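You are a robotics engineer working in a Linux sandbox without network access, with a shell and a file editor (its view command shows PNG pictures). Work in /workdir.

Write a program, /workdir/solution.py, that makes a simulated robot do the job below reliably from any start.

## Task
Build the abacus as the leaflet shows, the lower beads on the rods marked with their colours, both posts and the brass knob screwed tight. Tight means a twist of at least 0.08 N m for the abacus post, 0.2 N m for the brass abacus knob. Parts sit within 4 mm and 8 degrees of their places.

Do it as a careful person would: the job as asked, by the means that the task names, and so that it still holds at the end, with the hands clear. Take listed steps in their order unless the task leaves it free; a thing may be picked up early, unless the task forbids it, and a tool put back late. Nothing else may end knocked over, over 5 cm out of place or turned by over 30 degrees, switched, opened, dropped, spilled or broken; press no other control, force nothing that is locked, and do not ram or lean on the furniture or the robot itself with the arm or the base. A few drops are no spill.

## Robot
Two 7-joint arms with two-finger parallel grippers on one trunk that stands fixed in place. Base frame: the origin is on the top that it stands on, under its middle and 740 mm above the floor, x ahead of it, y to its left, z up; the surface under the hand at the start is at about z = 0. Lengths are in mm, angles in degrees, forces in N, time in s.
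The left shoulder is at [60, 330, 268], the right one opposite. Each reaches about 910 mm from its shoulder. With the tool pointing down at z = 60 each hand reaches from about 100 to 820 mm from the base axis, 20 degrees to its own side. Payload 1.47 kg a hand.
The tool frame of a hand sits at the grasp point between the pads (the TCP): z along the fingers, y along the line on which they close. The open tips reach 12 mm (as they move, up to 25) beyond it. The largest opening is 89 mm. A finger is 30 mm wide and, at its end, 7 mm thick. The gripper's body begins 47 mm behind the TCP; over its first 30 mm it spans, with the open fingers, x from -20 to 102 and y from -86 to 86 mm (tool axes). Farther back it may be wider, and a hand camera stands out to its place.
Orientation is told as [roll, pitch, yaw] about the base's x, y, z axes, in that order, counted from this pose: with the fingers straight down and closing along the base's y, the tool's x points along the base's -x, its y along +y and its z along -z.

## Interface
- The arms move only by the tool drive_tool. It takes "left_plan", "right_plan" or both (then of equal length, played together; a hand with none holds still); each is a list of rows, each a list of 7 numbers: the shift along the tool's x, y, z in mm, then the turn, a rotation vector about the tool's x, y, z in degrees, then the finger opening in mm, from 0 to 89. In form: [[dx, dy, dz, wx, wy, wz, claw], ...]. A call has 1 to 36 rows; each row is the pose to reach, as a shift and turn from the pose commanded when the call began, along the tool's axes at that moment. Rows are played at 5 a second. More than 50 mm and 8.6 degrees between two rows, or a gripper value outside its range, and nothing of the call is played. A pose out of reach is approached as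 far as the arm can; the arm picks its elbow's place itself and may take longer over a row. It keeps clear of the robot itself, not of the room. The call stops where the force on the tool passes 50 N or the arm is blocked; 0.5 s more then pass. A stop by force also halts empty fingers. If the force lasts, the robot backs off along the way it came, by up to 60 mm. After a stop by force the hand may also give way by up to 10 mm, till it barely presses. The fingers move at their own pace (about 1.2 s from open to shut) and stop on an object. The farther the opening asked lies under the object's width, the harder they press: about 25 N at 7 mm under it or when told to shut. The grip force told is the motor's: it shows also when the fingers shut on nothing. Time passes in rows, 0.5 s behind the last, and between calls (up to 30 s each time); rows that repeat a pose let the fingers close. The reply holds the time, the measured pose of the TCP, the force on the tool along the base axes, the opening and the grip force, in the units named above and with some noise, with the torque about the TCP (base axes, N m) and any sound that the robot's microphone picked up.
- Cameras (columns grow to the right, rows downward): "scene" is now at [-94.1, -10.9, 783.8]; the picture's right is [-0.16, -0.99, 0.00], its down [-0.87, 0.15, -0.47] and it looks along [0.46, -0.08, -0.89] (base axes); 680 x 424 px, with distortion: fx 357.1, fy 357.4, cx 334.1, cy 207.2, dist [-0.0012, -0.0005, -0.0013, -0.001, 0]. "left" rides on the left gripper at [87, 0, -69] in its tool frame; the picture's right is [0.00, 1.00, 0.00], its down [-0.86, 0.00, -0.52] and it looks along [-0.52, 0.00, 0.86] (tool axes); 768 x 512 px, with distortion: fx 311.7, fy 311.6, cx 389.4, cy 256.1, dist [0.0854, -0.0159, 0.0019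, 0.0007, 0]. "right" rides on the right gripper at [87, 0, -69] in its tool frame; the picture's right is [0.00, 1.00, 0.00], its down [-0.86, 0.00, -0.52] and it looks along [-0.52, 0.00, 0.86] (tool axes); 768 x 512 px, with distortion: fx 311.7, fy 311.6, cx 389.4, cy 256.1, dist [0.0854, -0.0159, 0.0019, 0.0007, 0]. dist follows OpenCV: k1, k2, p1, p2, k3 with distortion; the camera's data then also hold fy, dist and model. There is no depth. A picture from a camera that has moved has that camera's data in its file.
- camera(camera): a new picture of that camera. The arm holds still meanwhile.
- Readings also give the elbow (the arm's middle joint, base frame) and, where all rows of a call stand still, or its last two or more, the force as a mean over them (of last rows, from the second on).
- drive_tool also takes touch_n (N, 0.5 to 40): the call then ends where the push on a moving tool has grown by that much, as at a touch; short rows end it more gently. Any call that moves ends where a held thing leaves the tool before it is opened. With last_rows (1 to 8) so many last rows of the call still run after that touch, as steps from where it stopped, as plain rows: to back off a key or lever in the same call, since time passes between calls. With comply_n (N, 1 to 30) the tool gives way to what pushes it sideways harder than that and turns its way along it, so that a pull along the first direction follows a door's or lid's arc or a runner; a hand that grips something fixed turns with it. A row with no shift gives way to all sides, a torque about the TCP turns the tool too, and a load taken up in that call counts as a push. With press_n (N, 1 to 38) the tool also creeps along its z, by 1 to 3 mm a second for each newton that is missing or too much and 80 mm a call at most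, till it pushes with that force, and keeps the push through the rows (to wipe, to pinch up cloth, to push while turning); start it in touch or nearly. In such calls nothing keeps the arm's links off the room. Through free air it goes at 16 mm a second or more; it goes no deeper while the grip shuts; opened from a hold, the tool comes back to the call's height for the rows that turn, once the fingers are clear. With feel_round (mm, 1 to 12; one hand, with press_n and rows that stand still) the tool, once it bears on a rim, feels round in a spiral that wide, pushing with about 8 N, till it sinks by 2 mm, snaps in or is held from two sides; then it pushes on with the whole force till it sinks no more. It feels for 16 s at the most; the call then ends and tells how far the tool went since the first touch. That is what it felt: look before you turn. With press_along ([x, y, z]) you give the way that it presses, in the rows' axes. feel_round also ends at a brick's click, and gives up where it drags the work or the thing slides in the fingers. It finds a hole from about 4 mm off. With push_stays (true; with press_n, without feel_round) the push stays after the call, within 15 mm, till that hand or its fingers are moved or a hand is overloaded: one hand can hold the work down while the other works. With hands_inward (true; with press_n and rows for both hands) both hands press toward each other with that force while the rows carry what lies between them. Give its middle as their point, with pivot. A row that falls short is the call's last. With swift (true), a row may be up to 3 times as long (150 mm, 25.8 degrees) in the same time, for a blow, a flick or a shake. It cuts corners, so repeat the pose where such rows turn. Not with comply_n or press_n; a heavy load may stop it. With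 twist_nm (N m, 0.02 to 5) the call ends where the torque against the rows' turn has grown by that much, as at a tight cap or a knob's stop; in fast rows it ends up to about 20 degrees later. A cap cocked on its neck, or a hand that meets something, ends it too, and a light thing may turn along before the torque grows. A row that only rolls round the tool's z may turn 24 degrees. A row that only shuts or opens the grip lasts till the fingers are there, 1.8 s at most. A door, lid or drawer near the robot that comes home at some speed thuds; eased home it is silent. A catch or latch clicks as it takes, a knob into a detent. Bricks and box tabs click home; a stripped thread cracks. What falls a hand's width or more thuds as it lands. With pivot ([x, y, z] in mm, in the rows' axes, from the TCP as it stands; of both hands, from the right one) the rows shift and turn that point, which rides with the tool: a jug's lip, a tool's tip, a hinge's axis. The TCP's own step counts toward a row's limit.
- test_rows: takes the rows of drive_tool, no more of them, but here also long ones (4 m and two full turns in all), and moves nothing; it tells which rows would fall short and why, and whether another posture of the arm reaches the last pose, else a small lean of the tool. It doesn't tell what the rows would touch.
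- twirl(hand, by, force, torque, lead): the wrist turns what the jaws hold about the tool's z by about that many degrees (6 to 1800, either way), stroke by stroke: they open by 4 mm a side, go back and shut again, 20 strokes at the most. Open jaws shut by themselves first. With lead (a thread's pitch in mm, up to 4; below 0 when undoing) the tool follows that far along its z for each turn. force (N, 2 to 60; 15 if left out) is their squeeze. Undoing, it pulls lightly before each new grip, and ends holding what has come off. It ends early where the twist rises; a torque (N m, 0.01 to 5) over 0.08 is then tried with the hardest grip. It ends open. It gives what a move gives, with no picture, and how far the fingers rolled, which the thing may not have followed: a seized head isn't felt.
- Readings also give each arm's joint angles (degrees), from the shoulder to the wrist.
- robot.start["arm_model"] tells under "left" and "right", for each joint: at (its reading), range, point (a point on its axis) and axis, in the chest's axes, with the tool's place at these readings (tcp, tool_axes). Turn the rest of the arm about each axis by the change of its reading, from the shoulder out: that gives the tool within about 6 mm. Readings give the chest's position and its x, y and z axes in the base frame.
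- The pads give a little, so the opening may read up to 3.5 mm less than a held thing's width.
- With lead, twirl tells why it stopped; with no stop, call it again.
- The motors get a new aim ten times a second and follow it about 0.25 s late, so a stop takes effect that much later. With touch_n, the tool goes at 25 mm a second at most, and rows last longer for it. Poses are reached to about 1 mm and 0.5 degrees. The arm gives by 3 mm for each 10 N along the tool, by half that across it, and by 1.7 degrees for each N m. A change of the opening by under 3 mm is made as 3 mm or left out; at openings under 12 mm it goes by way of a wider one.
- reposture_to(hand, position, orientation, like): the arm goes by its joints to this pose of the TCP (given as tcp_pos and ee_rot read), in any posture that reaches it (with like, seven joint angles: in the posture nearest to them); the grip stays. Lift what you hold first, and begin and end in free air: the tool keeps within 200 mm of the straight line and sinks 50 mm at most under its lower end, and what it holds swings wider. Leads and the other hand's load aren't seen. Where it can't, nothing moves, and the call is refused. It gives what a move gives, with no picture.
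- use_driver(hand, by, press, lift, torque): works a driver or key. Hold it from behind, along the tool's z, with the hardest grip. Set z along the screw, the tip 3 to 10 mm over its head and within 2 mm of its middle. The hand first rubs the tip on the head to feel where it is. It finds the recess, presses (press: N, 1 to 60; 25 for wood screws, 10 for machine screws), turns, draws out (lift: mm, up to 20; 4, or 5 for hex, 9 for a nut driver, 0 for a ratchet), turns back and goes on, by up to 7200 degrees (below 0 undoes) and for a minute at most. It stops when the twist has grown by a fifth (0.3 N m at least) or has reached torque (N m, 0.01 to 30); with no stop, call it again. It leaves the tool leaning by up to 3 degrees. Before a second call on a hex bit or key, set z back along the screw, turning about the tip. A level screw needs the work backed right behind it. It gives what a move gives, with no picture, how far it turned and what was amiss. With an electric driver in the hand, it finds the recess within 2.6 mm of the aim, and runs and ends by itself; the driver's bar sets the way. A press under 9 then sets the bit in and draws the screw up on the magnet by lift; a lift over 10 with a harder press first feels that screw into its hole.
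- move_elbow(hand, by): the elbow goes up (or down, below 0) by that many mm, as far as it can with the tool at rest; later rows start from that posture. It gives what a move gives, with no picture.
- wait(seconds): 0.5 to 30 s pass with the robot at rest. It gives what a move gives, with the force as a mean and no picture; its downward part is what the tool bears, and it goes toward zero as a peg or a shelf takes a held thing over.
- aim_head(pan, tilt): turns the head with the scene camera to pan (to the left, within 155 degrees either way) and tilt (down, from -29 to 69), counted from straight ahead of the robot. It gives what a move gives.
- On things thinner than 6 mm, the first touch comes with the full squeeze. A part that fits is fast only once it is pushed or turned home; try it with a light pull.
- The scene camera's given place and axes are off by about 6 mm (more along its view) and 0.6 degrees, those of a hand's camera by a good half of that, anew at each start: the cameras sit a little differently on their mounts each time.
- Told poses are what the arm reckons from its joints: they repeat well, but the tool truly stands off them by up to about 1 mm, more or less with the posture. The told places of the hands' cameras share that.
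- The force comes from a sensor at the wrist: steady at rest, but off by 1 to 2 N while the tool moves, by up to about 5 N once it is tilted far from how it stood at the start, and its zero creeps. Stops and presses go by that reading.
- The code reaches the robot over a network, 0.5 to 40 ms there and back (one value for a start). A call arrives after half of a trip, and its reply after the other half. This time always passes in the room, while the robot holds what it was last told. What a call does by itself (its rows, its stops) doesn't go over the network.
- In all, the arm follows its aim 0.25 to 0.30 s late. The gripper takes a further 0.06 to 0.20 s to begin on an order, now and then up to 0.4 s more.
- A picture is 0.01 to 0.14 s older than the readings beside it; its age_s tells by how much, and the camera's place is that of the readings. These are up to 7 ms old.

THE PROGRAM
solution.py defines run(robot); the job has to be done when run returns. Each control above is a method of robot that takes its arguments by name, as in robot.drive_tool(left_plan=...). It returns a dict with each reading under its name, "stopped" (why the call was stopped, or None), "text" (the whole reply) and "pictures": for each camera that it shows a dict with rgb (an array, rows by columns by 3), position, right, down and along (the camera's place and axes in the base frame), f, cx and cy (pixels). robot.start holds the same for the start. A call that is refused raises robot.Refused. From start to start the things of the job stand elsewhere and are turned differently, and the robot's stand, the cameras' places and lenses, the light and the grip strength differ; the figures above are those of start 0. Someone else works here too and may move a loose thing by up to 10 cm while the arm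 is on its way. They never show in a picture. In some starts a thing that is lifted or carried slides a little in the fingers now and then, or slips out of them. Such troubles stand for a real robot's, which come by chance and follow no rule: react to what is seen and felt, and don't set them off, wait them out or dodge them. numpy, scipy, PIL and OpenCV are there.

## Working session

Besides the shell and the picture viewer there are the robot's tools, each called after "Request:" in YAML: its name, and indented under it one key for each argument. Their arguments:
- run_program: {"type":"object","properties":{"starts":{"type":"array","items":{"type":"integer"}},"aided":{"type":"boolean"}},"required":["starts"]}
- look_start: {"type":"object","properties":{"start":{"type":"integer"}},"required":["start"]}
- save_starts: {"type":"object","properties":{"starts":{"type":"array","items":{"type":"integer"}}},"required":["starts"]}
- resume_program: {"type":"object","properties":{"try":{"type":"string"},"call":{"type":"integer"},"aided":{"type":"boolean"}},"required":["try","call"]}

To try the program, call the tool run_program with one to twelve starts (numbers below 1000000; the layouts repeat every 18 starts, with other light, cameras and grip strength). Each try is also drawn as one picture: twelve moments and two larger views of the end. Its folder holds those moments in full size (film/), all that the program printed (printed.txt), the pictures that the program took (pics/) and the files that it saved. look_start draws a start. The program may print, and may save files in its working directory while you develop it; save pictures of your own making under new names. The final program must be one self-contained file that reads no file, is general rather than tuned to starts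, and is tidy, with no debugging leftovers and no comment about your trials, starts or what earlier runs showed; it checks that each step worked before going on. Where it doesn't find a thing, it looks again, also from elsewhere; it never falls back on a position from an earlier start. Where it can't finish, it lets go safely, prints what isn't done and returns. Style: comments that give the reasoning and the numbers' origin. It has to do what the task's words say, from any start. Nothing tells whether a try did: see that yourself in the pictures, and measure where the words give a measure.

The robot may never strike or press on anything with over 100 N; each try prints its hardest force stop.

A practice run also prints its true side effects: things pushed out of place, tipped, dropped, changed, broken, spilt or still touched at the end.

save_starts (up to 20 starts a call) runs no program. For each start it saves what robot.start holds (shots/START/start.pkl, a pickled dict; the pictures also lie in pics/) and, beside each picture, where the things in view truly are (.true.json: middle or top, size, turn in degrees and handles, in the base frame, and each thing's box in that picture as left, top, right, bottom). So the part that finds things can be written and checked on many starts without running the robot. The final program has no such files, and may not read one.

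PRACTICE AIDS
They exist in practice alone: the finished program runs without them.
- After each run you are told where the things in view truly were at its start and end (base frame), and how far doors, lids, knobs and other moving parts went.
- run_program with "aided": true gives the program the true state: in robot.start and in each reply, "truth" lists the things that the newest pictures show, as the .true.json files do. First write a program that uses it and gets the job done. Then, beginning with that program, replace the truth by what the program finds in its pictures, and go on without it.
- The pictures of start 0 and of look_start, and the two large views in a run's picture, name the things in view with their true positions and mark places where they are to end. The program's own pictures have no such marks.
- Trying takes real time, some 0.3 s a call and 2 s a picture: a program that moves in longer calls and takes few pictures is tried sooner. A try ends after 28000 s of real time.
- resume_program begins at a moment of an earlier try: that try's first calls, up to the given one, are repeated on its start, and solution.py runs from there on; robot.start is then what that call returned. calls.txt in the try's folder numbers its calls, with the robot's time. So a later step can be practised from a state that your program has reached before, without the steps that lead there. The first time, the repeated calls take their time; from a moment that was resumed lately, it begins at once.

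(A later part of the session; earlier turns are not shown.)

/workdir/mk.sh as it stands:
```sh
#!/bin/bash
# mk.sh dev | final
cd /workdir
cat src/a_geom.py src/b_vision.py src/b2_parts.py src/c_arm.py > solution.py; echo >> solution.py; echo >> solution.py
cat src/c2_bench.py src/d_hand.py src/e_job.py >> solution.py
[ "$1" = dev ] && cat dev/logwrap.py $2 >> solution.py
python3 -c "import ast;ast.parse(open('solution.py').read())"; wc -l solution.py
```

```bash
cd /workdir; cat dev/logwrap.py; cat tmp/sum.py; cat tmp/dv.py; ./mk.sh dev
```

```text
# ================= development logging (not part of the final program)
import pickle as _pk, time as _time, traceback as _tb, builtins as _bi, os as _os
np.set_printoptions(suppress=True, precision=1, linewidth=220)
_F = None; _N = [0, 0]; _T0 = _time.time(); _RIG = []
def L(*a):
    global _F
    if _F is None: _F = open('log.txt', 'w')
    _bi.print(f"{_RIG[0].readings['clock']:7.1f}" if _RIG else '', *a, file=_F, flush=True)
def print(*a):
    L('PRINT', *a); _bi.print(round(_RIG[0].readings['clock']) if _RIG else 0, *[str(x)[:110] for x in a])
def _ps(p): return 'None' if p is None else f"{np.round(p.p,1)}{np.round(Rotation.from_matrix(p.R).as_euler('xyz',degrees=True),1)}"
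_call = Rig.call
def _call2(self, control, **kw):
    if not _RIG: _RIG.append(self)
    try: s = _call(self, control, **kw)
    except self.robot.Refused as e:
        L('REFUSED', control, kw.get('hand'), np.round(kw.get('like', [0])), e); raise
    r = self.readings
    if control == 'wait': return s
    h = kw.get('hand') or ('left' if 'left_plan' in kw else 'right')
    L(f"  {control[:6]}{'*' if 'touch_n' in kw else ' '} {h[0]} {r[h+'_tcp_pos']} {r[h+'_ee_rot']} g{r[h+'_finger_gap']} F{r[h+'_force']} q{np.round(r[h+'_joint angles']).astype(int).tolist()}",
      {k: r[k] for k in ('heard', 'fingers rolled', 'strokes') if r.get(k)} or '', ('STOP ' + s[:150]) if s else '',
      ('OFFLIKE ' + str(np.round(kw['like']))) if 'like' in kw and np.abs(np.array(kw['like']) - r[h+'_joint angles']).max() > 20 else '')
    return s
Rig.call = _call2
_pic = Rig.picture
def _pic2(self, hand=None):
    got = {}; cam = self.robot.camera
    class Spy:
        def __getattr__(s, n, r=self.robot):
            if n != 'camera': return getattr(r, n)
            def f(**k): got.update(cam(**k)); return got
            return f
    real = self.robot; self.robot = Spy()
    try: v = _pic(self, hand)
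    finally: self.robot = real
    _N[0] += 1; name = hand.side if hand else 'scene'; b = self.bench; pp = lambda p: None if p is None else (p.p, p.R)
    pic = dict(got['pictures'][name]); pic['png'] = cv2.imencode('.png', pic.pop('rgb'))[1]
    _pk.dump({'pic': pic, 'cam': name, 'read': {k: x for k, x in self.readings.items() if k not in ('pictures', 'truth')}, 'truth': got.get('truth'),
              'mount': pp(hand.mount) if hand else None, 'error': v.error, 'table': (pp(b.table[0]), b.table[1]), 'base': pp(b.base), 'leaflet': pp(b.leaflet), 'stand': pp(b.stand),
              'built': [(k, pp(p)) for k, p in b.built], 'loose': [(x.kind, pp(x.pose), x.error, x.evidence) for x in b.loose],
              'held': (hand.held.kind, pp(hand.held.pose)) if hand and hand.held else None, 'by': _tb.extract_stack()[-2].name}, open(f'p{_N[0]:03d}.pkl', 'wb'))
    L(f'  PIC {_N[0]} {name} {_tb.extract_stack()[-2].name}')
    return v
Rig.picture = _pic2
_fit = fit
def fit(pieces, pose, views, free, reach=6, mount=None):
    r = _fit(pieces, pose, views, free, reach, mount); by = _tb.extract_stack(limit=2)[0].name
    if by == 'fit': by = _tb.extract_stack(limit=3)[0].name
    if by in ('measure', 'calibrate', 'sight'): L(f'    fit {by} sup {r[1]:.2f} step {pose.step_to(r[0])}', r[2] if mount else '')
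    return r
def _trace(cls, name, show):
    f = getattr(cls, name)
    def g(self, *a, **k):
        t = _time.process_time()
        r = f(self, *a, **k); L(f'{name}:', show(self, a, r), f'({_time.process_time()-t:.1f}s)'); return r
    setattr(cls, name, g)
_trace(Bench, 'find_room', lambda s, a, r: f'{r} {_ps(s.table[0])} {_ps(s.leaflet)}')
_trace(Bench, 'find_base', lambda s, a, r: f'{r} {_ps(s.base)}')
_trace(Bench, 'fit_base', lambda s, a, r: f'{r[1]:.2f}')
_trace(Bench, 'observe', lambda s, a, r: f'{len(r)} shown of {len(s.loose)}')
_trace(Job, 'survey', lambda s, a, r: [(x.kind, *np.round(x.pose.p[:2]).astype(int).tolist(), round(float(x.evidence), 1)) for x in s.bench.loose])
_trace(Job, 'best_grip', lambda s, a, r: r[0] and f'{r[0].kind} {_ps(r[0].pose)} ev {r[0].evidence:.1f} {r[1].hand.side} cost {r[1].cost:.0f} len {r[1].length} {_ps(Pose(r[1].goal.p, r[1].goal.R @ DOWN))}')
_trace(Job, 'measure', lambda s, a, r: f'{r} held {_ps(Pose(a[0].held.pose.p, a[0].held.pose.R @ DOWN))}')
_trace(Job, 'insert', lambda s, a, r: f'{a[1]} at {_ps(s.bench.base.inv() @ a[0].pose @ a[0].held.pose)}')
_trace(Job, 'mount', lambda s, a, r: f'DONE {a[0]} {a[1].p} real {_time.time()-_T0:.0f}')
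_run = run
def run(robot):
    tr = robot.test_rows
    class Spy:
        def __getattr__(s, n):
            if n != 'test_rows': return getattr(robot, n)
            def f(**k):
                r = tr(**k); L('  test_rows', r['text'][:300]); return r
            return f
    try: _run(Spy())
    except Exception: L(_tb.format_exc()); _bi.print(_tb.format_exc()[-900:])
# condensed summary of dev logs
import sys,re,glob
for run in sorted(glob.glob(f'/workdir/runs/{sys.argv[1]}*'),key=lambda x:int(x.split('start')[1])):
    L=open(run+'/log.txt').read().split('\n'); o=[]; tries=0
    for l in L:
        t=l[:7].strip().split('.')[0]
        if 'PRINT' in l: o.append(t+' '+l.split('PRINT')[1].replace('Trying again:','!')[:70])
        elif 'REFUSED' in l: o.append(t+' REF '+l.split(']')[-1][:60])
        elif 'OFFLIKE' in l: o.append(t+' OFFLIKE')
        elif 'test_rows' in l and 'every row' not in l: o.append(t+' '+l[10:110])
        elif 'STOP' in l and 'changed by as much' not in l and 'torque asked' not in l: o.append(t+' '+l.split('STOP')[1][:100])
        elif 'SEAT' in l:
            a=eval(l[l.index('['):]); k=l.split()[2]
            if a[0]<.5 or a[0]<max(a[1:])+.08: o.append(f'{t} seat {k} {a}')
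        elif 'measure:' in l:
            m=[float(x) for x in re.findall(r'-?\d+\.\d*',l.split('held')[1])[:6]]
            z=159 if m[2]>100 else 26.5
            if abs(m[0])>1.5 or abs(m[2]-z)>1.5 or abs(m[4])>1.5 or 'False' in l: o.append(f"{t} held {m[0]},{m[2]-z:.1f},{m[4]}"+(' BASE MOVED' if 'False' in l else ''))
        elif 'Traceback' in l: o.append('CRASH')
    n=sum('DONE' in l for l in L)
    print(run.split('/')[-1],f'done {n} t={t or L[-2][:7]}:','; '.join(o))
import pickle,sys,glob,os,time
for f in ('a_geom','b_vision','b2_parts','c_arm','c2_bench','d_hand','e_job'):
    if os.path.exists(f'/workdir/src/{f}.py'): exec(compile(open(f'/workdir/src/{f}.py').read(),f'/workdir/src/{f}.py','exec'))
np.set_printoptions(suppress=True,precision=2,linewidth=160)
S0=pickle.load(open('/workdir/shots/0/start.pkl','rb'))
CH={h:Chain(S0['arm_model'][h],np.array(S0['chest position'])) for h in('left','right')}
def toolpose(r,h): return Pose(r[h+'_tcp_pos'],Rotation.from_euler('xyz',r[h+'_ee_rot'],degrees=True).as_matrix()@DOWN)
def load(f,table=NEAR_TABLE,mount=None):
    d=pickle.load(open(f,'rb')); r=d['read']
    if 'png' in d['pic']: d['pic']['rgb']=cv2.imdecode(d['pic']['png'],1)
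    B=[]; pose=None; err=12.; tool=None
    if 'mount' in d and mount is None and d['mount'] is not None: mount=Pose(*d['mount']); 
    if 'table' in d: table=(Pose(*d['table'][0]),d['table'][1])
    for h in CH:
        t=toolpose(r,h); own=np.linalg.norm(np.array(d['pic']['position'])-t.p)<130
        hb=hand_balls(r[h+'_finger_gap'])
        if own: hb=hb[:-len(HAND_BALLS)]; pose=t@(mount or MOUNT); err=.5 if mount else 6.; tool=t
        c,rad=CH[h].balls(r[h+'_joint angles'],np.zeros((0,4))); B+= [np.c_[c[0],rad],t.carry(hb)]
    B=np.vstack(B)+[0,0,0,1.5]
    v=View(d['pic'],table,B,pose,d.get('error',err)); v.rgb=d['pic']['rgb'].astype(np.float32); v.tool=tool; v.d=d
    return v
COL={'red':(0,0,255),'green':(0,200,0),'blue':(255,60,0),'yellow':(0,230,255),'white':(255,255,255),'dark':(0,0,0),'table':(110,130,140)}
def classes(v):
    im=sum(v.tones[k][...,None]*np.array(c) for k,c in COL.items()); im=im*(v.free[...,None])+(1-v.free[...,None])*(im*.5+np.array([100,0,100]))
    return im.clip(0,255).astype(np.uint8)
def bgr(v,g=.7): return (255*(v.rgb[:,:,::-1]/255)**g).astype(np.uint8).copy()
def draw(im,v,pieces,pose,col=(255,0,255),s=1,o=(0,0)):
    for vert,t in pieces:
        _,px,n=v.outline(vert,pose)
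        for p in px: cv2.circle(im,(int(round((p[0]-o[0]+.5)*s-.5)),int(round((p[1]-o[1]+.5)*s-.5))),0 if s<2 else 1,col,-1)
def sheet(ims,out,cols=2,size=(768,512)):
    ims=[cv2.resize(i,size) if i.shape[1::-1]!=size else i for i in ims]
    while len(ims)%cols: ims.append(ims[0]*0)
    cv2.imwrite(out,np.vstack([np.hstack(ims[j:j+cols]) for j in range(0,len(ims),cols)]))
LOG=[]
1468 solution.py
```

Request:
run_program:
  starts: [1,2,3,4,5,6,7,8,9,10,11,13]
  aided: true

```text
start 1: the program ran to its end; ended at 1064 s after 559 calls; force stops 0; side effects: none; picture: runs/014_start1/film.png
truly, at the start (base frame, mm): toy abacus base middle [470.0, -23.0, 103.0], turned -126.0 degrees; green abacus bead middle [414.0, 376.0, 10.0], turned 80.0 degrees; green abacus bead middle [197.0, 304.0, 10.0], turned -71.0 degrees; green abacus bead middle [506.0, -197.0, 10.0], turned 125.0 degrees; green abacus bead middle [299.0, -19.0, 10.0], turned -76.0 degrees; yellow abacus bead middle [264.0, -252.0, 10.0], turned 58.0 degrees; yellow abacus bead middle [189.0, -321.0, 10.0], turned -83.0 degrees; yellow abacus bead middle [170.0, 0.0, 10.0], turned -175.0 degrees; yellow abacus bead middle [273.0, 375.0, 10.0], turned 38.0 degrees; blue abacus bead middle [206.0, 142.0, 10.0], turned -86.0 degrees; blue abacus bead middle [412.0, -226.0, 10.0], turned 98.0 degrees; blue abacus bead middle [480.0, 184.0, 10.0], turned -131.0 degrees; blue abacus bead middle [326.0, 154.0, 10.0], turned -69.0 degrees; red abacus bead middle [287.0, -369.0, 10.0], turned 18.0 degrees; red abacus bead middle [389.0, 314.0, 10.0], turned 79.0 degrees; red abacus bead middle [240.0, 241.0, 10.0], turned 63.0 degrees
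truly, at the end (base frame, mm): toy abacus base middle [469.0, -23.0, 103.0], turned -126.0 degrees; green abacus bead middle [496.0, 13.0, 82.0], turned 9.0 degrees; green abacus bead middle [496.0, 12.0, 102.0], turned -30.0 degrees; green abacus bead middle [495.0, 13.0, 42.0], turned 116.0 degrees; green abacus bead middle [496.0, 13.0, 62.0], turned -114.0 degrees; yellow abacus bead middle [469.0, -23.0, 62.0], turned 29.0 degrees; yellow abacus bead middle [470.0, -23.0, 102.0], turned 65.0 degrees; yellow abacus bead middle [469.0, -23.0, 42.0], turned 134.0 degrees; yellow abacus bead middle [469.0, -23.0, 82.0], turned 65.0 degrees; blue abacus bead middle [444.0, -58.0, 102.0], turned -37.0 degrees; blue abacus bead middle [444.0, -58.0, 42.0], turned 66.0 degrees; blue abacus bead middle [443.0, -58.0, 62.0], turned -172.0 degrees; blue abacus bead middle [444.0, -59.0, 82.0], turned 17.0 degrees; red abacus bead middle [444.0, -59.0, 152.0], turned 101.0 degrees; red abacus bead middle [496.0, 13.0, 152.0], turned 131.0 degrees; red abacus bead middle [469.0, -23.0, 152.0], turned 14.0 degrees
504 Trying again: stopped in row 5 (left hand): the held thing left the tool; the commanded pose is now the measured one
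1060 The abacus is built.

start 2: the program ran to its end; ended at 469 s after 190 calls; force stops 0; side effects: none; picture: runs/014_start2/film.png
truly, at the start (base frame, mm): toy abacus base middle [413.0, -140.0, 103.0], turned 97.0 degrees; green abacus bead middle [-32.0, 118.0, 10.0], turned 83.0 degrees; green abacus bead middle [178.0, 119.0, 10.0], turned -96.0 degrees; green abacus bead middle [302.0, -429.0, 10.0], turned 109.0 degrees; green abacus bead middle [291.0, 65.0, 10.0], turned -143.0 degrees; yellow abacus bead middle [260.0, -172.0, 10.0], turned -118.0 degrees; yellow abacus bead middle [296.0, -53.0, 10.0], turned -43.0 degrees; yellow abacus bead middle [173.0, -17.0, 10.0], turned -44.0 degrees; blue abacus bead middle [331.0, 133.0, 10.0], turned 73.0 degrees; blue abacus bead middle [281.0, -266.0, 10.0], turned -9.0 degrees; blue abacus bead middle [104.0, 230.0, 10.0], turned 96.0 degrees; blue abacus bead middle [278.0, 314.0, 10.0], turned 70.0 degrees; red abacus bead middle [220.0, -439.0, 10.0], turned -114.0 degrees; red abacus bead middle [62.0, -64.0, 10.0], turned 170.0 degrees; red abacus bead middle [402.0, 98.0, 10.0], turned -93.0 degrees; white abacus beam middle [483.0, 197.0, 6.0], turned -167.0 degrees
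truly, at the end (base frame, mm): toy abacus base middle [412.0, -140.0, 103.0], turned 96.0 degrees; green abacus bead middle [-32.0, 118.0, 10.0], turned 83.0 degrees; green abacus bead middle [178.0, 119.0, 10.0], turned -96.0 degrees; green abacus bead middle [302.0, -429.0, 10.0], turned 109.0 degrees; green abacus bead middle [291.0, 65.0, 10.0], turned -143.0 degrees; yellow abacus bead middle [115.0, -428.0, 10.0], turned -144.0 degrees; yellow abacus bead middle [260.0, -172.0, 10.0], turned -118.0 degrees; yellow abacus bead middle [296.0, -53.0, 10.0], turned -43.0 degrees; yellow abacus bead middle [173.0, -17.0, 10.0], turned -44.0 degrees; blue abacus bead middle [331.0, 133.0, 10.0], turned 73.0 degrees; blue abacus bead middle [281.0, -266.0, 10.0], turned -9.0 degrees; blue abacus bead middle [104.0, 230.0, 10.0], turned 96.0 degrees; blue abacus bead middle [278.0, 314.0, 10.0], turned 70.0 degrees; red abacus bead middle [220.0, -439.0, 10.0], turned -114.0 degrees; red abacus bead middle [62.0, -64.0, 10.0], turned 170.0 degrees; red abacus bead middle [402.0, 98.0, 10.0], turned -93.0 degrees
337 Trying again: the post does not get tight
360 Trying again: no grip on a post part
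386 Trying again: no grip on a post part
412 Trying again: no grip on a post part
438 Trying again: no grip on a post part
465 Trying again: no grip on a post part
465 Stopped: no grip on a post part. Not mounted: post, green, green, green, green, yellow, yellow, yellow, yellow

start 3: the program ran to its end; ended at 1167 s after 602 calls; force stops 0; side effects: none; picture: runs/014_start3/film.png
truly, at the start (base frame, mm): toy abacus base middle [398.0, -176.0, 103.0], turned 6.0 degrees; green abacus bead middle [396.0, 116.0, 10.0], turned -138.0 degrees; green abacus bead middle [159.0, -151.0, 10.0], turned 68.0 degrees; green abacus bead middle [117.0, -533.0, 10.0], turned 75.0 degrees; green abacus bead middle [346.0, -42.0, 10.0], turned -144.0 degrees; yellow abacus bead middle [371.0, -323.0, 10.0], turned -36.0 degrees; yellow abacus bead middle [292.0, -304.0, 10.0], turned 25.0 degrees; yellow abacus bead middle [234.0, -240.0, 10.0], turned 155.0 degrees; yellow abacus bead middle [194.0, -5.0, 10.0], turned 64.0 degrees; blue abacus bead middle [484.0, -23.0, 10.0], turned 124.0 degrees; blue abacus bead middle [223.0, -319.0, 10.0], turned 127.0 degrees; blue abacus bead middle [232.0, -169.0, 10.0], turned 60.0 degrees; blue abacus bead middle [353.0, 17.0, 10.0], turned 175.0 degrees; red abacus bead middle [334.0, -423.0, 10.0], turned -160.0 degrees; red abacus bead middle [121.0, 44.0, 10.0], turned -162.0 degrees; red abacus bead middle [320.0, 220.0, 10.0], turned -168.0 degrees
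truly, at the end (base frame, mm): toy abacus base middle [397.0, -176.0, 103.0], turned 6.0 degrees; green abacus bead middle [354.0, -181.0, 42.0], turned 153.0 degrees; green abacus bead middle [354.0, -180.0, 82.0], turned 137.0 degrees; green abacus bead middle [353.0, -180.0, 102.0], turned 120.0 degrees; green abacus bead middle [354.0, -180.0, 62.0], turned 121.0 degrees; yellow abacus bead middle [397.0, -175.0, 102.0], turned -77.0 degrees; yellow abacus bead middle [397.0, -175.0, 82.0], turned 43.0 degrees; yellow abacus bead middle [398.0, -176.0, 62.0], turned 136.0 degrees; yellow abacus bead middle [398.0, -176.0, 42.0], turned 39.0 degrees; blue abacus bead middle [441.0, -170.0, 82.0], turned 61.0 degrees; blue abacus bead middle [441.0, -171.0, 102.0], turned 166.0 degrees; blue abacus bead middle [441.0, -170.0, 62.0], turned 33.0 degrees; blue abacus bead middle [441.0, -170.0, 42.0], turned 123.0 degrees; red abacus bead middle [354.0, -180.0, 152.0], turned -84.0 degrees; red abacus bead middle [441.0, -171.0, 152.0], turned 43.0 degrees; red abacus bead middle [397.0, -175.0, 152.0], turned -163.0 degrees
838 Trying again: the beam part does not go on
1164 The abacus is built.

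start 4: the program ran to its end; ended at 670 s after 296 calls; force stops 0; side effects: none; picture: runs/014_start4/film.png
truly, at the start (base frame, mm): toy abacus base middle [328.0, -121.0, 103.0], turned -164.0 degrees; green abacus bead middle [353.0, 81.0, 10.0], turned -5.0 degrees; green abacus bead middle [436.0, 63.0, 10.0], turned -40.0 degrees; green abacus bead middle [155.0, -323.0, 10.0], turned 129.0 degrees; green abacus bead middle [56.0, 78.0, 10.0], turned 5.0 degrees; yellow abacus bead middle [157.0, -218.0, 10.0], turned 73.0 degrees; yellow abacus bead middle [507.0, -160.0, 10.0], turned 86.0 degrees; yellow abacus bead middle [628.0, -344.0, 10.0], turned -18.0 degrees; yellow abacus bead middle [191.0, 191.0, 10.0], turned -169.0 degrees; blue abacus bead middle [409.0, -4.0, 10.0], turned -2.0 degrees; blue abacus bead middle [185.0, 50.0, 10.0], turned 28.0 degrees; blue abacus bead middle [495.0, -53.0, 10.0], turned -36.0 degrees; red abacus bead middle [242.0, -249.0, 10.0], turned 4.0 degrees; red abacus bead middle [526.0, 33.0, 10.0], turned 78.0 degrees; red abacus bead middle [373.0, 326.0, 10.0], turned 68.0 degrees; white abacus beam middle [473.0, 208.0, 6.0], turned 16.0 degrees
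truly, at the end (base frame, mm): toy abacus base middle [329.0, -121.0, 103.0], turned -164.0 degrees; green abacus bead middle [371.0, -108.0, 62.0], turned -35.0 degrees; green abacus bead middle [371.0, -109.0, 42.0], turned 3.0 degrees; green abacus bead middle [155.0, -323.0, 10.0], turned 129.0 degrees; green abacus bead middle [371.0, -109.0, 82.0], turned 79.0 degrees; yellow abacus bead middle [157.0, -218.0, 10.0], turned 73.0 degrees; yellow abacus bead middle [507.0, -160.0, 10.0], turned 86.0 degrees; yellow abacus bead middle [628.0, -344.0, 10.0], turned -18.0 degrees; yellow abacus bead middle [191.0, 191.0, 10.0], turned -169.0 degrees; blue abacus bead middle [409.0, -4.0, 10.0], turned -2.0 degrees; blue abacus bead middle [156.0, -449.0, 10.0], turned 1.0 degrees; blue abacus bead middle [185.0, 50.0, 10.0], turned 28.0 degrees; blue abacus bead middle [495.0, -53.0, 10.0], turned -36.0 degrees; red abacus bead middle [242.0, -249.0, 10.0], turned 4.0 degrees; red abacus bead middle [526.0, 33.0, 10.0], turned 78.0 degrees; red abacus bead middle [373.0, 326.0, 10.0], turned 68.0 degrees
520 Trying again: the fingers met something on their way down
666 Stopped: a green part within reach is not to be found. Not mounted: green, yellow, yellow, yellow, yellow, blu

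start 5: the program ran to its end; ended at 348 s after 138 calls; force stops 5, the hardest at 56 N; side effects: none; picture: runs/014_start5/film.png
truly, at the start (base frame, mm): toy abacus base middle [297.0, -86.0, 103.0], turned -91.0 degrees; green abacus bead middle [180.0, -2.0, 10.0], turned 47.0 degrees; green abacus bead middle [118.0, -121.0, 10.0], turned 133.0 degrees; green abacus bead middle [203.0, -337.0, 10.0], turned -102.0 degrees; green abacus bead middle [435.0, -13.0, 10.0], turned 56.0 degrees; yellow abacus bead middle [163.0, -200.0, 10.0], turned 12.0 degrees; yellow abacus bead middle [386.0, -418.0, 10.0], turned 78.0 degrees; yellow abacus bead middle [347.0, 140.0, 10.0], turned -41.0 degrees; blue abacus bead middle [357.0, 78.0, 10.0], turned -78.0 degrees; blue abacus bead middle [135.0, -267.0, 10.0], turned 145.0 degrees; blue abacus bead middle [156.0, 195.0, 10.0], turned 118.0 degrees; blue abacus bead middle [87.0, 45.0, 10.0], turned -179.0 degrees; red abacus bead middle [477.0, -383.0, 10.0], turned 89.0 degrees; red abacus bead middle [257.0, 102.0, 10.0], turned 85.0 degrees; red abacus bead middle [251.0, 157.0, 10.0], turned -10.0 degrees; white abacus beam middle [426.0, -182.0, 6.0], turned 86.0 degrees
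truly, at the end (base frame, mm): toy abacus base middle [297.0, -87.0, 103.0], turned -91.0 degrees; green abacus bead middle [180.0, -2.0, 10.0], turned 47.0 degrees; green abacus bead middle [118.0, -121.0, 10.0], turned 133.0 degrees; green abacus bead middle [203.0, -337.0, 10.0], turned -102.0 degrees; green abacus bead middle [435.0, -13.0, 10.0], turned 56.0 degrees; yellow abacus bead middle [163.0, -200.0, 10.0], turned 12.0 degrees; yellow abacus bead middle [154.0, -445.0, 10.0], turned 2.0 degrees; yellow abacus bead middle [386.0, -418.0, 10.0], turned 78.0 degrees; yellow abacus bead middle [347.0, 140.0, 10.0], turned -41.0 degrees; blue abacus bead middle [357.0, 78.0, 10.0], turned -78.0 degrees; blue abacus bead middle [135.0, -267.0, 10.0], turned 145.0 degrees; blue abacus bead middle [156.0, 195.0, 10.0], turned 118.0 degrees; blue abacus bead middle [87.0, 45.0, 10.0], turned -179.0 degrees; red abacus bead middle [477.0, -383.0, 10.0], turned 89.0 degrees; red abacus bead middle [257.0, 102.0, 10.0], turned 85.0 degrees; red abacus bead middle [251.0, 157.0, 10.0], turned -10.0 degrees
287 Trying again: the post does not get tight
316 Trying again: stopped in row 3 (right hand): the force on the tool passed its limit at 50 N (the readings are from after the
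320 Trying again: stopped in row 3 (right hand): the force on the tool passed its limit at 55 N (the readings are from after the
325 Trying again: stopped in row 3 (right hand): the force on the tool passed its limit at 54 N (the readings are from after the
329 Trying again: stopped in row 3 (right hand): the force on the tool passed its limit at 50 N (the readings are from after the
334 Trying again: stopped in row 3 (right hand): the force on the tool passed its limit at 56 N (the readings are from after the
334 Stopped: stopped in row 3 (right hand): the force on the tool passed its limit at 56 N (the readings are from

start 6: the program ran to its end; ended at 1104 s after 587 calls; force stops 0; side effects: none; picture: runs/014_start6/film.png
truly, at the start (base frame, mm): toy abacus base middle [344.0, -197.0, 103.0], turned -88.0 degrees; green abacus bead middle [218.0, 40.0, 10.0], turned 148.0 degrees; green abacus bead middle [469.0, -95.0, 10.0], turned -148.0 degrees; green abacus bead middle [482.0, -351.0, 10.0], turned -16.0 degrees; green abacus bead middle [94.0, -2.0, 10.0], turned -37.0 degrees; yellow abacus bead middle [207.0, -341.0, 10.0], turned -118.0 degrees; yellow abacus bead middle [571.0, -523.0, 10.0], turned 50.0 degrees; yellow abacus bead middle [184.0, -100.0, 10.0], turned 120.0 degrees; yellow abacus bead middle [169.0, 115.0, 10.0], turned 62.0 degrees; blue abacus bead middle [236.0, -175.0, 10.0], turned -163.0 degrees; blue abacus bead middle [112.0, -188.0, 10.0], turned 129.0 degrees; blue abacus bead middle [286.0, -22.0, 10.0], turned 23.0 degrees; blue abacus bead middle [372.0, -5.0, 10.0], turned 85.0 degrees; red abacus bead middle [205.0, -577.0, 10.0], turned 61.0 degrees; red abacus bead middle [294.0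, 253.0, 10.0], turned -36.0 degrees; red abacus bead middle [305.0, 190.0, 10.0], turned 175.0 degrees
truly, at the end (base frame, mm): toy abacus base middle [341.0, -197.0, 103.0], turned -89.0 degrees; green abacus bead middle [340.0, -152.0, 62.0], turned 161.0 degrees; green abacus bead middle [340.0, -153.0, 42.0], turned -117.0 degrees; green abacus bead middle [340.0, -153.0, 82.0], turned -12.0 degrees; green abacus bead middle [340.0, -153.0, 102.0], turned -53.0 degrees; yellow abacus bead middle [341.0, -197.0, 102.0], turned -106.0 degrees; yellow abacus bead middle [341.0, -197.0, 42.0], turned 94.0 degrees; yellow abacus bead middle [342.0, -197.0, 82.0], turned 53.0 degrees; yellow abacus bead middle [341.0, -197.0, 62.0], turned 13.0 degrees; blue abacus bead middle [342.0, -241.0, 62.0], turned -99.0 degrees; blue abacus bead middle [342.0, -241.0, 102.0], turned 155.0 degrees; blue abacus bead middle [342.0, -241.0, 42.0], turned 46.0 degrees; blue abacus bead middle [342.0, -240.0, 82.0], turned 52.0 degrees; red abacus bead middle [342.0, -242.0, 152.0], turned 91.0 degrees; red abacus bead middle [342.0, -197.0, 152.0], turned -36.0 degrees; red abacus bead middle [340.0, -153.0, 152.0], turned -156.0 degrees
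916 Trying again: the rail part does not go on
1101 The abacus is built.

start 7: the program ran to its end; ended at 270 s after 126 calls; force stops 5, the hardest at 64 N; side effects: none; picture: runs/014_start7/film.png
truly, at the start (base frame, mm): toy abacus base middle [407.0, -99.0, 103.0], turned -89.0 degrees; green abacus bead middle [231.0, 121.0, 10.0], turned -27.0 degrees; green abacus bead middle [550.0, 220.0, 10.0], turned 109.0 degrees; green abacus bead middle [78.0, -142.0, 10.0], turned -130.0 degrees; green abacus bead middle [75.0, 118.0, 10.0], turned 19.0 degrees; yellow abacus bead middle [312.0, -267.0, 10.0], turned 87.0 degrees; yellow abacus bead middle [387.0, 71.0, 10.0], turned -24.0 degrees; yellow abacus bead middle [227.0, -9.0, 10.0], turned 100.0 degrees; yellow abacus bead middle [367.0, 160.0, 10.0], turned 45.0 degrees; blue abacus bead middle [555.0, 18.0, 10.0], turned -76.0 degrees; blue abacus bead middle [638.0, -309.0, 10.0], turned 47.0 degrees; blue abacus bead middle [224.0, 336.0, 10.0], turned -107.0 degrees; blue abacus bead middle [286.0, -140.0, 10.0], turned -162.0 degrees; red abacus bead middle [543.0, -100.0, 10.0], turned 66.0 degrees; red abacus bead middle [166.0, 213.0, 10.0], turned -161.0 degrees; red abacus bead middle [250.0, 195.0, 10.0], turned 118.0 degrees
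truly, at the end (base frame, mm): toy abacus base middle [407.0, -99.0, 103.0], turned -89.0 degrees; green abacus bead middle [231.0, 121.0, 10.0], turned -27.0 degrees; green abacus bead middle [550.0, 220.0, 10.0], turned 109.0 degrees; green abacus bead middle [78.0, -142.0, 10.0], turned -130.0 degrees; green abacus bead middle [75.0, 118.0, 10.0], turned 19.0 degrees; yellow abacus bead middle [312.0, -267.0, 10.0], turned 87.0 degrees; yellow abacus bead middle [387.0, 71.0, 10.0], turned -24.0 degrees; yellow abacus bead middle [227.0, -9.0, 10.0], turned 100.0 degrees; yellow abacus bead middle [367.0, 160.0, 10.0], turned 45.0 degrees; blue abacus bead middle [555.0, 18.0, 10.0], turned -76.0 degrees; blue abacus bead middle [638.0, -309.0, 10.0], turned 47.0 degrees; blue abacus bead middle [224.0, 336.0, 10.0], turned -107.0 degrees; blue abacus bead middle [286.0, -140.0, 10.0], turned -162.0 degrees; red abacus bead middle [543.0, -100.0, 10.0], turned 66.0 degrees; red abacus bead middle [166.0, 213.0, 10.0], turned -161.0 degrees; red abacus bead middle [250.0, 195.0, 10.0], turned 118.0 degrees
204 Trying again: the post does not get tight
231 Trying again: stopped in row 3 (right hand): the force on the tool passed its limit at 50 N (the readings are from after the
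236 Trying again: stopped in row 3 (right hand): the force on the tool passed its limit at 51 N (the readings are from after the
243 Trying again: stopped in row 2 (right hand): the force on the tool passed its limit at 64 N (the readings are from after the
249 Trying again: stopped in row 2 (right hand): the force on the tool passed its limit at 56 N (the readings are from after the
256 Trying again: stopped in row 2 (right hand): the force on the tool passed its limit at 64 N (the readings are from after the
256 Stopped: stopped in row 2 (right hand): the force on the tool passed its limit at 64 N (the readings are from

start 8: the program ran to its end; ended at 133 s after 82 calls; force stops 0; side effects: none; picture: runs/014_start8/film.png
truly, at the start (base frame, mm): toy abacus base middle [436.0, -206.0, 103.0], turned -94.0 degrees; green abacus bead middle [547.0, -232.0, 10.0], turned 116.0 degrees; green abacus bead middle [295.0, -306.0, 10.0], turned 138.0 degrees; green abacus bead middle [204.0, -461.0, 10.0], turned 103.0 degrees; green abacus bead middle [357.0, -53.0, 10.0], turned 96.0 degrees; yellow abacus bead middle [523.0, -586.0, 10.0], turned -21.0 degrees; yellow abacus bead middle [254.0, -374.0, 10.0], turned 34.0 degrees; yellow abacus bead middle [178.0, -392.0, 10.0], turned 135.0 degrees; yellow abacus bead middle [118.0, 58.0, 10.0], turned -67.0 degrees; blue abacus bead middle [273.0, -50.0, 10.0], turned -98.0 degrees; blue abacus bead middle [233.0, -255.0, 10.0], turned 175.0 degrees; blue abacus bead middle [319.0, 16.0, 10.0], turned 171.0 degrees; blue abacus bead middle [246.0, -110.0, 10.0], turned -6.0 degrees; red abacus bead middle [338.0, -175.0, 10.0], turned 30.0 degrees; red abacus bead middle [528.0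, -47.0, 10.0], turned -5.0 degrees; red abacus bead middle [537.0, -158.0, 10.0], turned 153.0 degrees
truly, at the end (base frame, mm): toy abacus base middle [436.0, -206.0, 103.0], turned -94.0 degrees; green abacus bead middle [547.0, -232.0, 10.0], turned 116.0 degrees; green abacus bead middle [295.0, -306.0, 10.0], turned 138.0 degrees; green abacus bead middle [357.0, -53.0, 10.0], turned 96.0 degrees; yellow abacus bead middle [523.0, -586.0, 10.0], turned -21.0 degrees; yellow abacus bead middle [254.0, -374.0, 10.0], turned 34.0 degrees; yellow abacus bead middle [118.0, 58.0, 10.0], turned -67.0 degrees; blue abacus bead middle [273.0, -50.0, 10.0], turned -98.0 degrees; blue abacus bead middle [233.0, -255.0, 10.0], turned 175.0 degrees; blue abacus bead middle [319.0, 16.0, 10.0], turned 171.0 degrees; blue abacus bead middle [246.0, -110.0, 10.0], turned -6.0 degrees; red abacus bead middle [338.0, -175.0, 10.0], turned 30.0 degrees; red abacus bead middle [528.0, -47.0, 10.0], turned -5.0 degrees; red abacus bead middle [537.0, -158.0, 10.0], turned 153.0 degrees; white abacus beam middle [469.0, 67.0, 6.0], turned -92.0 degrees; black abacus rail middle [382.0, -527.0, 7.0], turned 99.0 degrees
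57 Trying again: no grip on a post part
74 Trying again: no grip on a post part
92 Trying again: no grip on a post part
110 Trying again: no grip on a post part
128 Trying again: no grip on a post part
129 Trying again: no clear way for the left arm
129 Stopped: no clear way for the left arm. Not mounted: post, post, green, green, green, green, yellow, yellow, y

start 9: the program ran to its end; ended at 488 s after 115 calls; force stops 2, the hardest at 50 N; side effects: none; picture: runs/014_start9/film.png
truly, at the start (base frame, mm): toy abacus base middle [457.0, 389.0, 103.0], turned 180.0 degrees; green abacus bead middle [544.0, 211.0, 10.0], turned -62.0 degrees; green abacus bead middle [230.0, 217.0, 10.0], turned -163.0 degrees; green abacus bead middle [327.0, 174.0, 10.0], turned 90.0 degrees; green abacus bead middle [308.0, 512.0, 10.0], turned 116.0 degrees; yellow abacus bead middle [393.0, -232.0, 10.0], turned 169.0 degrees; yellow abacus bead middle [96.0, -57.0, 10.0], turned 31.0 degrees; yellow abacus bead middle [289.0, 70.0, 10.0], turned -68.0 degrees; yellow abacus bead middle [215.0, 294.0, 10.0], turned -127.0 degrees; blue abacus bead middle [525.0, 53.0, 10.0], turned -1.0 degrees; blue abacus bead middle [474.0, 248.0, 10.0], turned 86.0 degrees; blue abacus bead middle [396.0, 201.0, 10.0], turned -9.0 degrees; red abacus bead middle [148.0, 48.0, 10.0], turned -23.0 degrees; red abacus bead middle [418.0, 588.0, 10.0], turned 157.0 degrees; white abacus beam middle [522.0, 613.0, 6.0], turned 115.0 degrees; black abacus rail middle [341.0, -103.0, 7.0], turned -14.0 degrees
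truly, at the end (base frame, mm): toy abacus base middle [461.0, 381.0, 103.0], turned 175.0 degrees; green abacus bead middle [544.0, 211.0, 10.0], turned -62.0 degrees; green abacus bead middle [230.0, 217.0, 10.0], turned -163.0 degrees; green abacus bead middle [327.0, 174.0, 10.0], turned 90.0 degrees; green abacus bead middle [308.0, 512.0, 10.0], turned 116.0 degrees; yellow abacus bead middle [393.0, -232.0, 10.0], turned 169.0 degrees; yellow abacus bead middle [96.0, -57.0, 10.0], turned 31.0 degrees; yellow abacus bead middle [289.0, 70.0, 10.0], turned -68.0 degrees; yellow abacus bead middle [215.0, 294.0, 10.0], turned -127.0 degrees; blue abacus bead middle [525.0, 53.0, 10.0], turned -1.0 degrees; blue abacus bead middle [474.0, 248.0, 10.0], turned 86.0 degrees; blue abacus bead middle [396.0, 201.0, 10.0], turned -9.0 degrees; red abacus bead middle [148.0, 48.0, 10.0], turned -23.0 degrees; red abacus bead middle [418.0, 588.0, 10.0], turned 157.0 degrees; white abacus beam middle [522.0, 613.0, 6.0], turned 115.0 degrees; black abacus rail middle [341.0, -103.0, 7.0], turned -14.0 degrees
422 Trying again: the post does not get tight
454 Trying again: stopped in row 2 (left hand): the force on the tool passed its limit at 50 N (the readings are from after the 
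460 Trying again: the post part sits askew in the fingers
465 Trying again: stopped in row 3 (left hand): the force on the tool passed its limit at 50 N (the readings are from after the 
469 Trying again: the post part sits askew in the fingers
473 Trying again: the post part sits askew in the fingers
473 Stopped: the post part sits askew in the fingers. Not mounted: post, post, green, green, green, green, yellow,

start 10: the program ran to its end; ended at 1169 s after 575 calls; force stops 0; side effects: none; picture: runs/014_start10/film.png
truly, at the start (base frame, mm): toy abacus base middle [417.0, 26.0, 103.0], turned -85.0 degrees; green abacus bead middle [232.0, 293.0, 10.0], turned -24.0 degrees; green abacus bead middle [122.0, 125.0, 10.0], turned 169.0 degrees; green abacus bead middle [305.0, -366.0, 10.0], turned -146.0 degrees; green abacus bead middle [304.0, 252.0, 10.0], turned -34.0 degrees; yellow abacus bead middle [520.0, -91.0, 10.0], turned 60.0 degrees; yellow abacus bead middle [186.0, 141.0, 10.0], turned -23.0 degrees; yellow abacus bead middle [62.0, -207.0, 10.0], turned -19.0 degrees; yellow abacus bead middle [257.0, 411.0, 10.0], turned -60.0 degrees; blue abacus bead middle [420.0, 296.0, 10.0], turned -160.0 degrees; blue abacus bead middle [300.0, -288.0, 10.0], turned -156.0 degrees; blue abacus bead middle [443.0, 406.0, 10.0], turned 97.0 degrees; blue abacus bead middle [142.0, 228.0, 10.0], turned 179.0 degrees; red abacus bead middle [210.0, -83.0, 10.0], turned 105.0 degrees; red abacus bead middle [311.0, 1.0, 10.0], turned 8.0 degrees; red abacus bead middle [516.0, 138.0, 10.0], turned -129.0 degrees
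truly, at the end (base frame, mm): toy abacus base middle [418.0, 26.0, 103.0], turned -85.0 degrees; green abacus bead middle [414.0, 69.0, 82.0], turned -118.0 degrees; green abacus bead middle [414.0, 70.0, 62.0], turned 108.0 degrees; green abacus bead middle [414.0, 69.0, 102.0], turned -136.0 degrees; green abacus bead middle [413.0, 70.0, 42.0], turned -144.0 degrees; yellow abacus bead middle [418.0, 26.0, 42.0], turned 64.0 degrees; yellow abacus bead middle [418.0, 26.0, 62.0], turned -54.0 degrees; yellow abacus bead middle [418.0, 26.0, 102.0], turned -97.0 degrees; yellow abacus bead middle [417.0, 25.0, 82.0], turned -21.0 degrees; blue abacus bead middle [422.0, -18.0, 62.0], turned 150.0 degrees; blue abacus bead middle [421.0, -19.0, 42.0], turned 166.0 degrees; blue abacus bead middle [422.0, -18.0, 82.0], turned 50.0 degrees; blue abacus bead middle [422.0, -18.0, 102.0], turned 139.0 degrees; red abacus bead middle [421.0, -17.0, 152.0], turned 131.0 degrees; red abacus bead middle [414.0, 70.0, 152.0], turned 22.0 degrees; red abacus bead middle [418.0, 26.0, 152.0], turned -141.0 degrees
1166 The abacus is built.

start 11: the program ran to its end; ended at 1136 s after 567 calls; force stops 0; side effects: none; picture: runs/014_start11/film.png
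truly, at the start (base frame, mm): toy abacus base middle [410.0, -80.0, 103.0], turned -90.0 degrees; green abacus bead middle [545.0, 44.0, 10.0], turned -4.0 degrees; green abacus bead middle [535.0, 239.0, 10.0], turned -81.0 degrees; green abacus bead middle [321.0, -408.0, 10.0], turned 152.0 degrees; green abacus bead middle [327.0, -114.0, 10.0], turned 21.0 degrees; yellow abacus bead middle [507.0, -257.0, 10.0], turned -27.0 degrees; yellow abacus bead middle [473.0, -504.0, 10.0], turned 49.0 degrees; yellow abacus bead middle [183.0, -334.0, 10.0], turned -101.0 degrees; yellow abacus bead middle [174.0, 111.0, 10.0], turned 115.0 degrees; blue abacus bead middle [315.0, 70.0, 10.0], turned 128.0 degrees; blue abacus bead middle [227.0, -95.0, 10.0], turned -156.0 degrees; blue abacus bead middle [319.0, 264.0, 10.0], turned -106.0 degrees; blue abacus bead middle [469.0, 324.0, 10.0], turned -66.0 degrees; red abacus bead middle [242.0, 40.0, 10.0], turned -68.0 degrees; red abacus bead middle [371.0, 144.0, 10.0], turned 17.0 degrees; red abacus bead middle [547.0, 149.0, 10.0], turned 134.0 degrees
truly, at the end (base frame, mm): toy abacus base middle [409.0, -80.0, 103.0], turned -91.0 degrees; green abacus bead middle [409.0, -36.0, 42.0], turned -60.0 degrees; green abacus bead middle [410.0, -36.0, 102.0], turned 153.0 degrees; green abacus bead middle [409.0, -36.0, 62.0], turned -100.0 degrees; green abacus bead middle [410.0, -36.0, 82.0], turned -50.0 degrees; yellow abacus bead middle [409.0, -81.0, 62.0], turned -63.0 degrees; yellow abacus bead middle [408.0, -80.0, 82.0], turned 50.0 degrees; yellow abacus bead middle [409.0, -81.0, 102.0], turned 0.0 degrees; yellow abacus bead middle [409.0, -81.0, 42.0], turned 81.0 degrees; blue abacus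 bead middle [408.0, -124.0, 62.0], turned 51.0 degrees; blue abacus bead middle [408.0, -125.0, 42.0], turned -91.0 degrees; blue abacus bead middle [408.0, -125.0, 82.0], turned -31.0 degrees; blue abacus bead middle [408.0, -124.0, 102.0], turned 153.0 degrees; red abacus bead middle [408.0, -80.0, 152.0], turned -115.0 degrees; red abacus bead middle [409.0, -36.0, 152.0], turned -74.0 degrees; red abacus bead middle [408.0, -124.0, 152.0], turned 101.0 degrees
1133 The abacus is built.

start 13: the program ran to its end; ended at 786 s after 411 calls; force stops 2, the hardest at 78 N; side effects: none; picture: runs/014_start13/film.png
truly, at the start (base frame, mm): toy abacus base middle [344.0, -90.0, 103.0], turned -80.0 degrees; green abacus bead middle [120.0, -180.0, 10.0], turned 81.0 degrees; green abacus bead middle [42.0, -125.0, 10.0], turned -60.0 degrees; green abacus bead middle [380.0, -302.0, 10.0], turned 179.0 degrees; green abacus bead middle [85.0, 30.0, 10.0], turned 123.0 degrees; yellow abacus bead middle [55.0, -247.0, 10.0], turned 58.0 degrees; yellow abacus bead middle [222.0, 187.0, 10.0], turned 13.0 degrees; blue abacus bead middle [147.0, 135.0, 10.0], turned -14.0 degrees; blue abacus bead middle [219.0, 311.0, 10.0], turned -133.0 degrees; blue abacus bead middle [242.0, -115.0, 10.0], turned -171.0 degrees; red abacus bead middle [170.0, -104.0, 10.0], turned -137.0 degrees; red abacus bead middle [38.0, 133.0, 10.0], turned 126.0 degrees; red abacus bead middle [150.0, 62.0, 10.0], turned 153.0 degrees; white abacus beam middle [369.0, 137.0, 6.0], turned 98.0 degrees; black abacus rail middle [287.0, -341.0, 7.0], turned -90.0 degrees; abacus post middle [370.0, -360.0, 94.0], turned -90.0 degrees
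truly, at the end (base frame, mm): toy abacus base middle [343.0, -90.0, 103.0], turned -80.0 degrees; green abacus bead middle [336.0, -47.0, 82.0], turned 109.0 degrees; green abacus bead middle [335.0, -48.0, 62.0], turned 145.0 degrees; green abacus bead middle [335.0, -48.0, 42.0], turned -179.0 degrees; green abacus bead middle [336.0, -47.0, 102.0], turned 76.0 degrees; yellow abacus bead middle [343.0, -91.0, 82.0], turned 76.0 degrees; yellow abacus bead middle [55.0, -247.0, 10.0], turned 58.0 degrees; yellow abacus bead middle [343.0, -91.0, 62.0], turned 162.0 degrees; yellow abacus bead middle [343.0, -91.0, 42.0], turned -54.0 degrees; blue abacus bead middle [147.0, 135.0, 10.0], turned -14.0 degrees; blue abacus bead middle [85.0, -466.0, 10.0], turned -17.0 degrees; blue abacus bead middle [219.0, 311.0, 10.0], turned -133.0 degrees; blue abacus bead middle [242.0, -115.0, 10.0], turned -171.0 degrees; red abacus bead middle [170.0, -104.0, 10.0], turned -137.0 degrees; red abacus bead middle [38.0, 133.0, 10.0], turned 126.0 degrees; red abacus bead middle [150.0, 62.0, 10.0], turned 153.0 degrees
640 Trying again: the yellow part does not go on
782 Stopped: a yellow part within reach is not to be found. Not mounted: yellow, blue, blue, blue, blue, beam, red
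```

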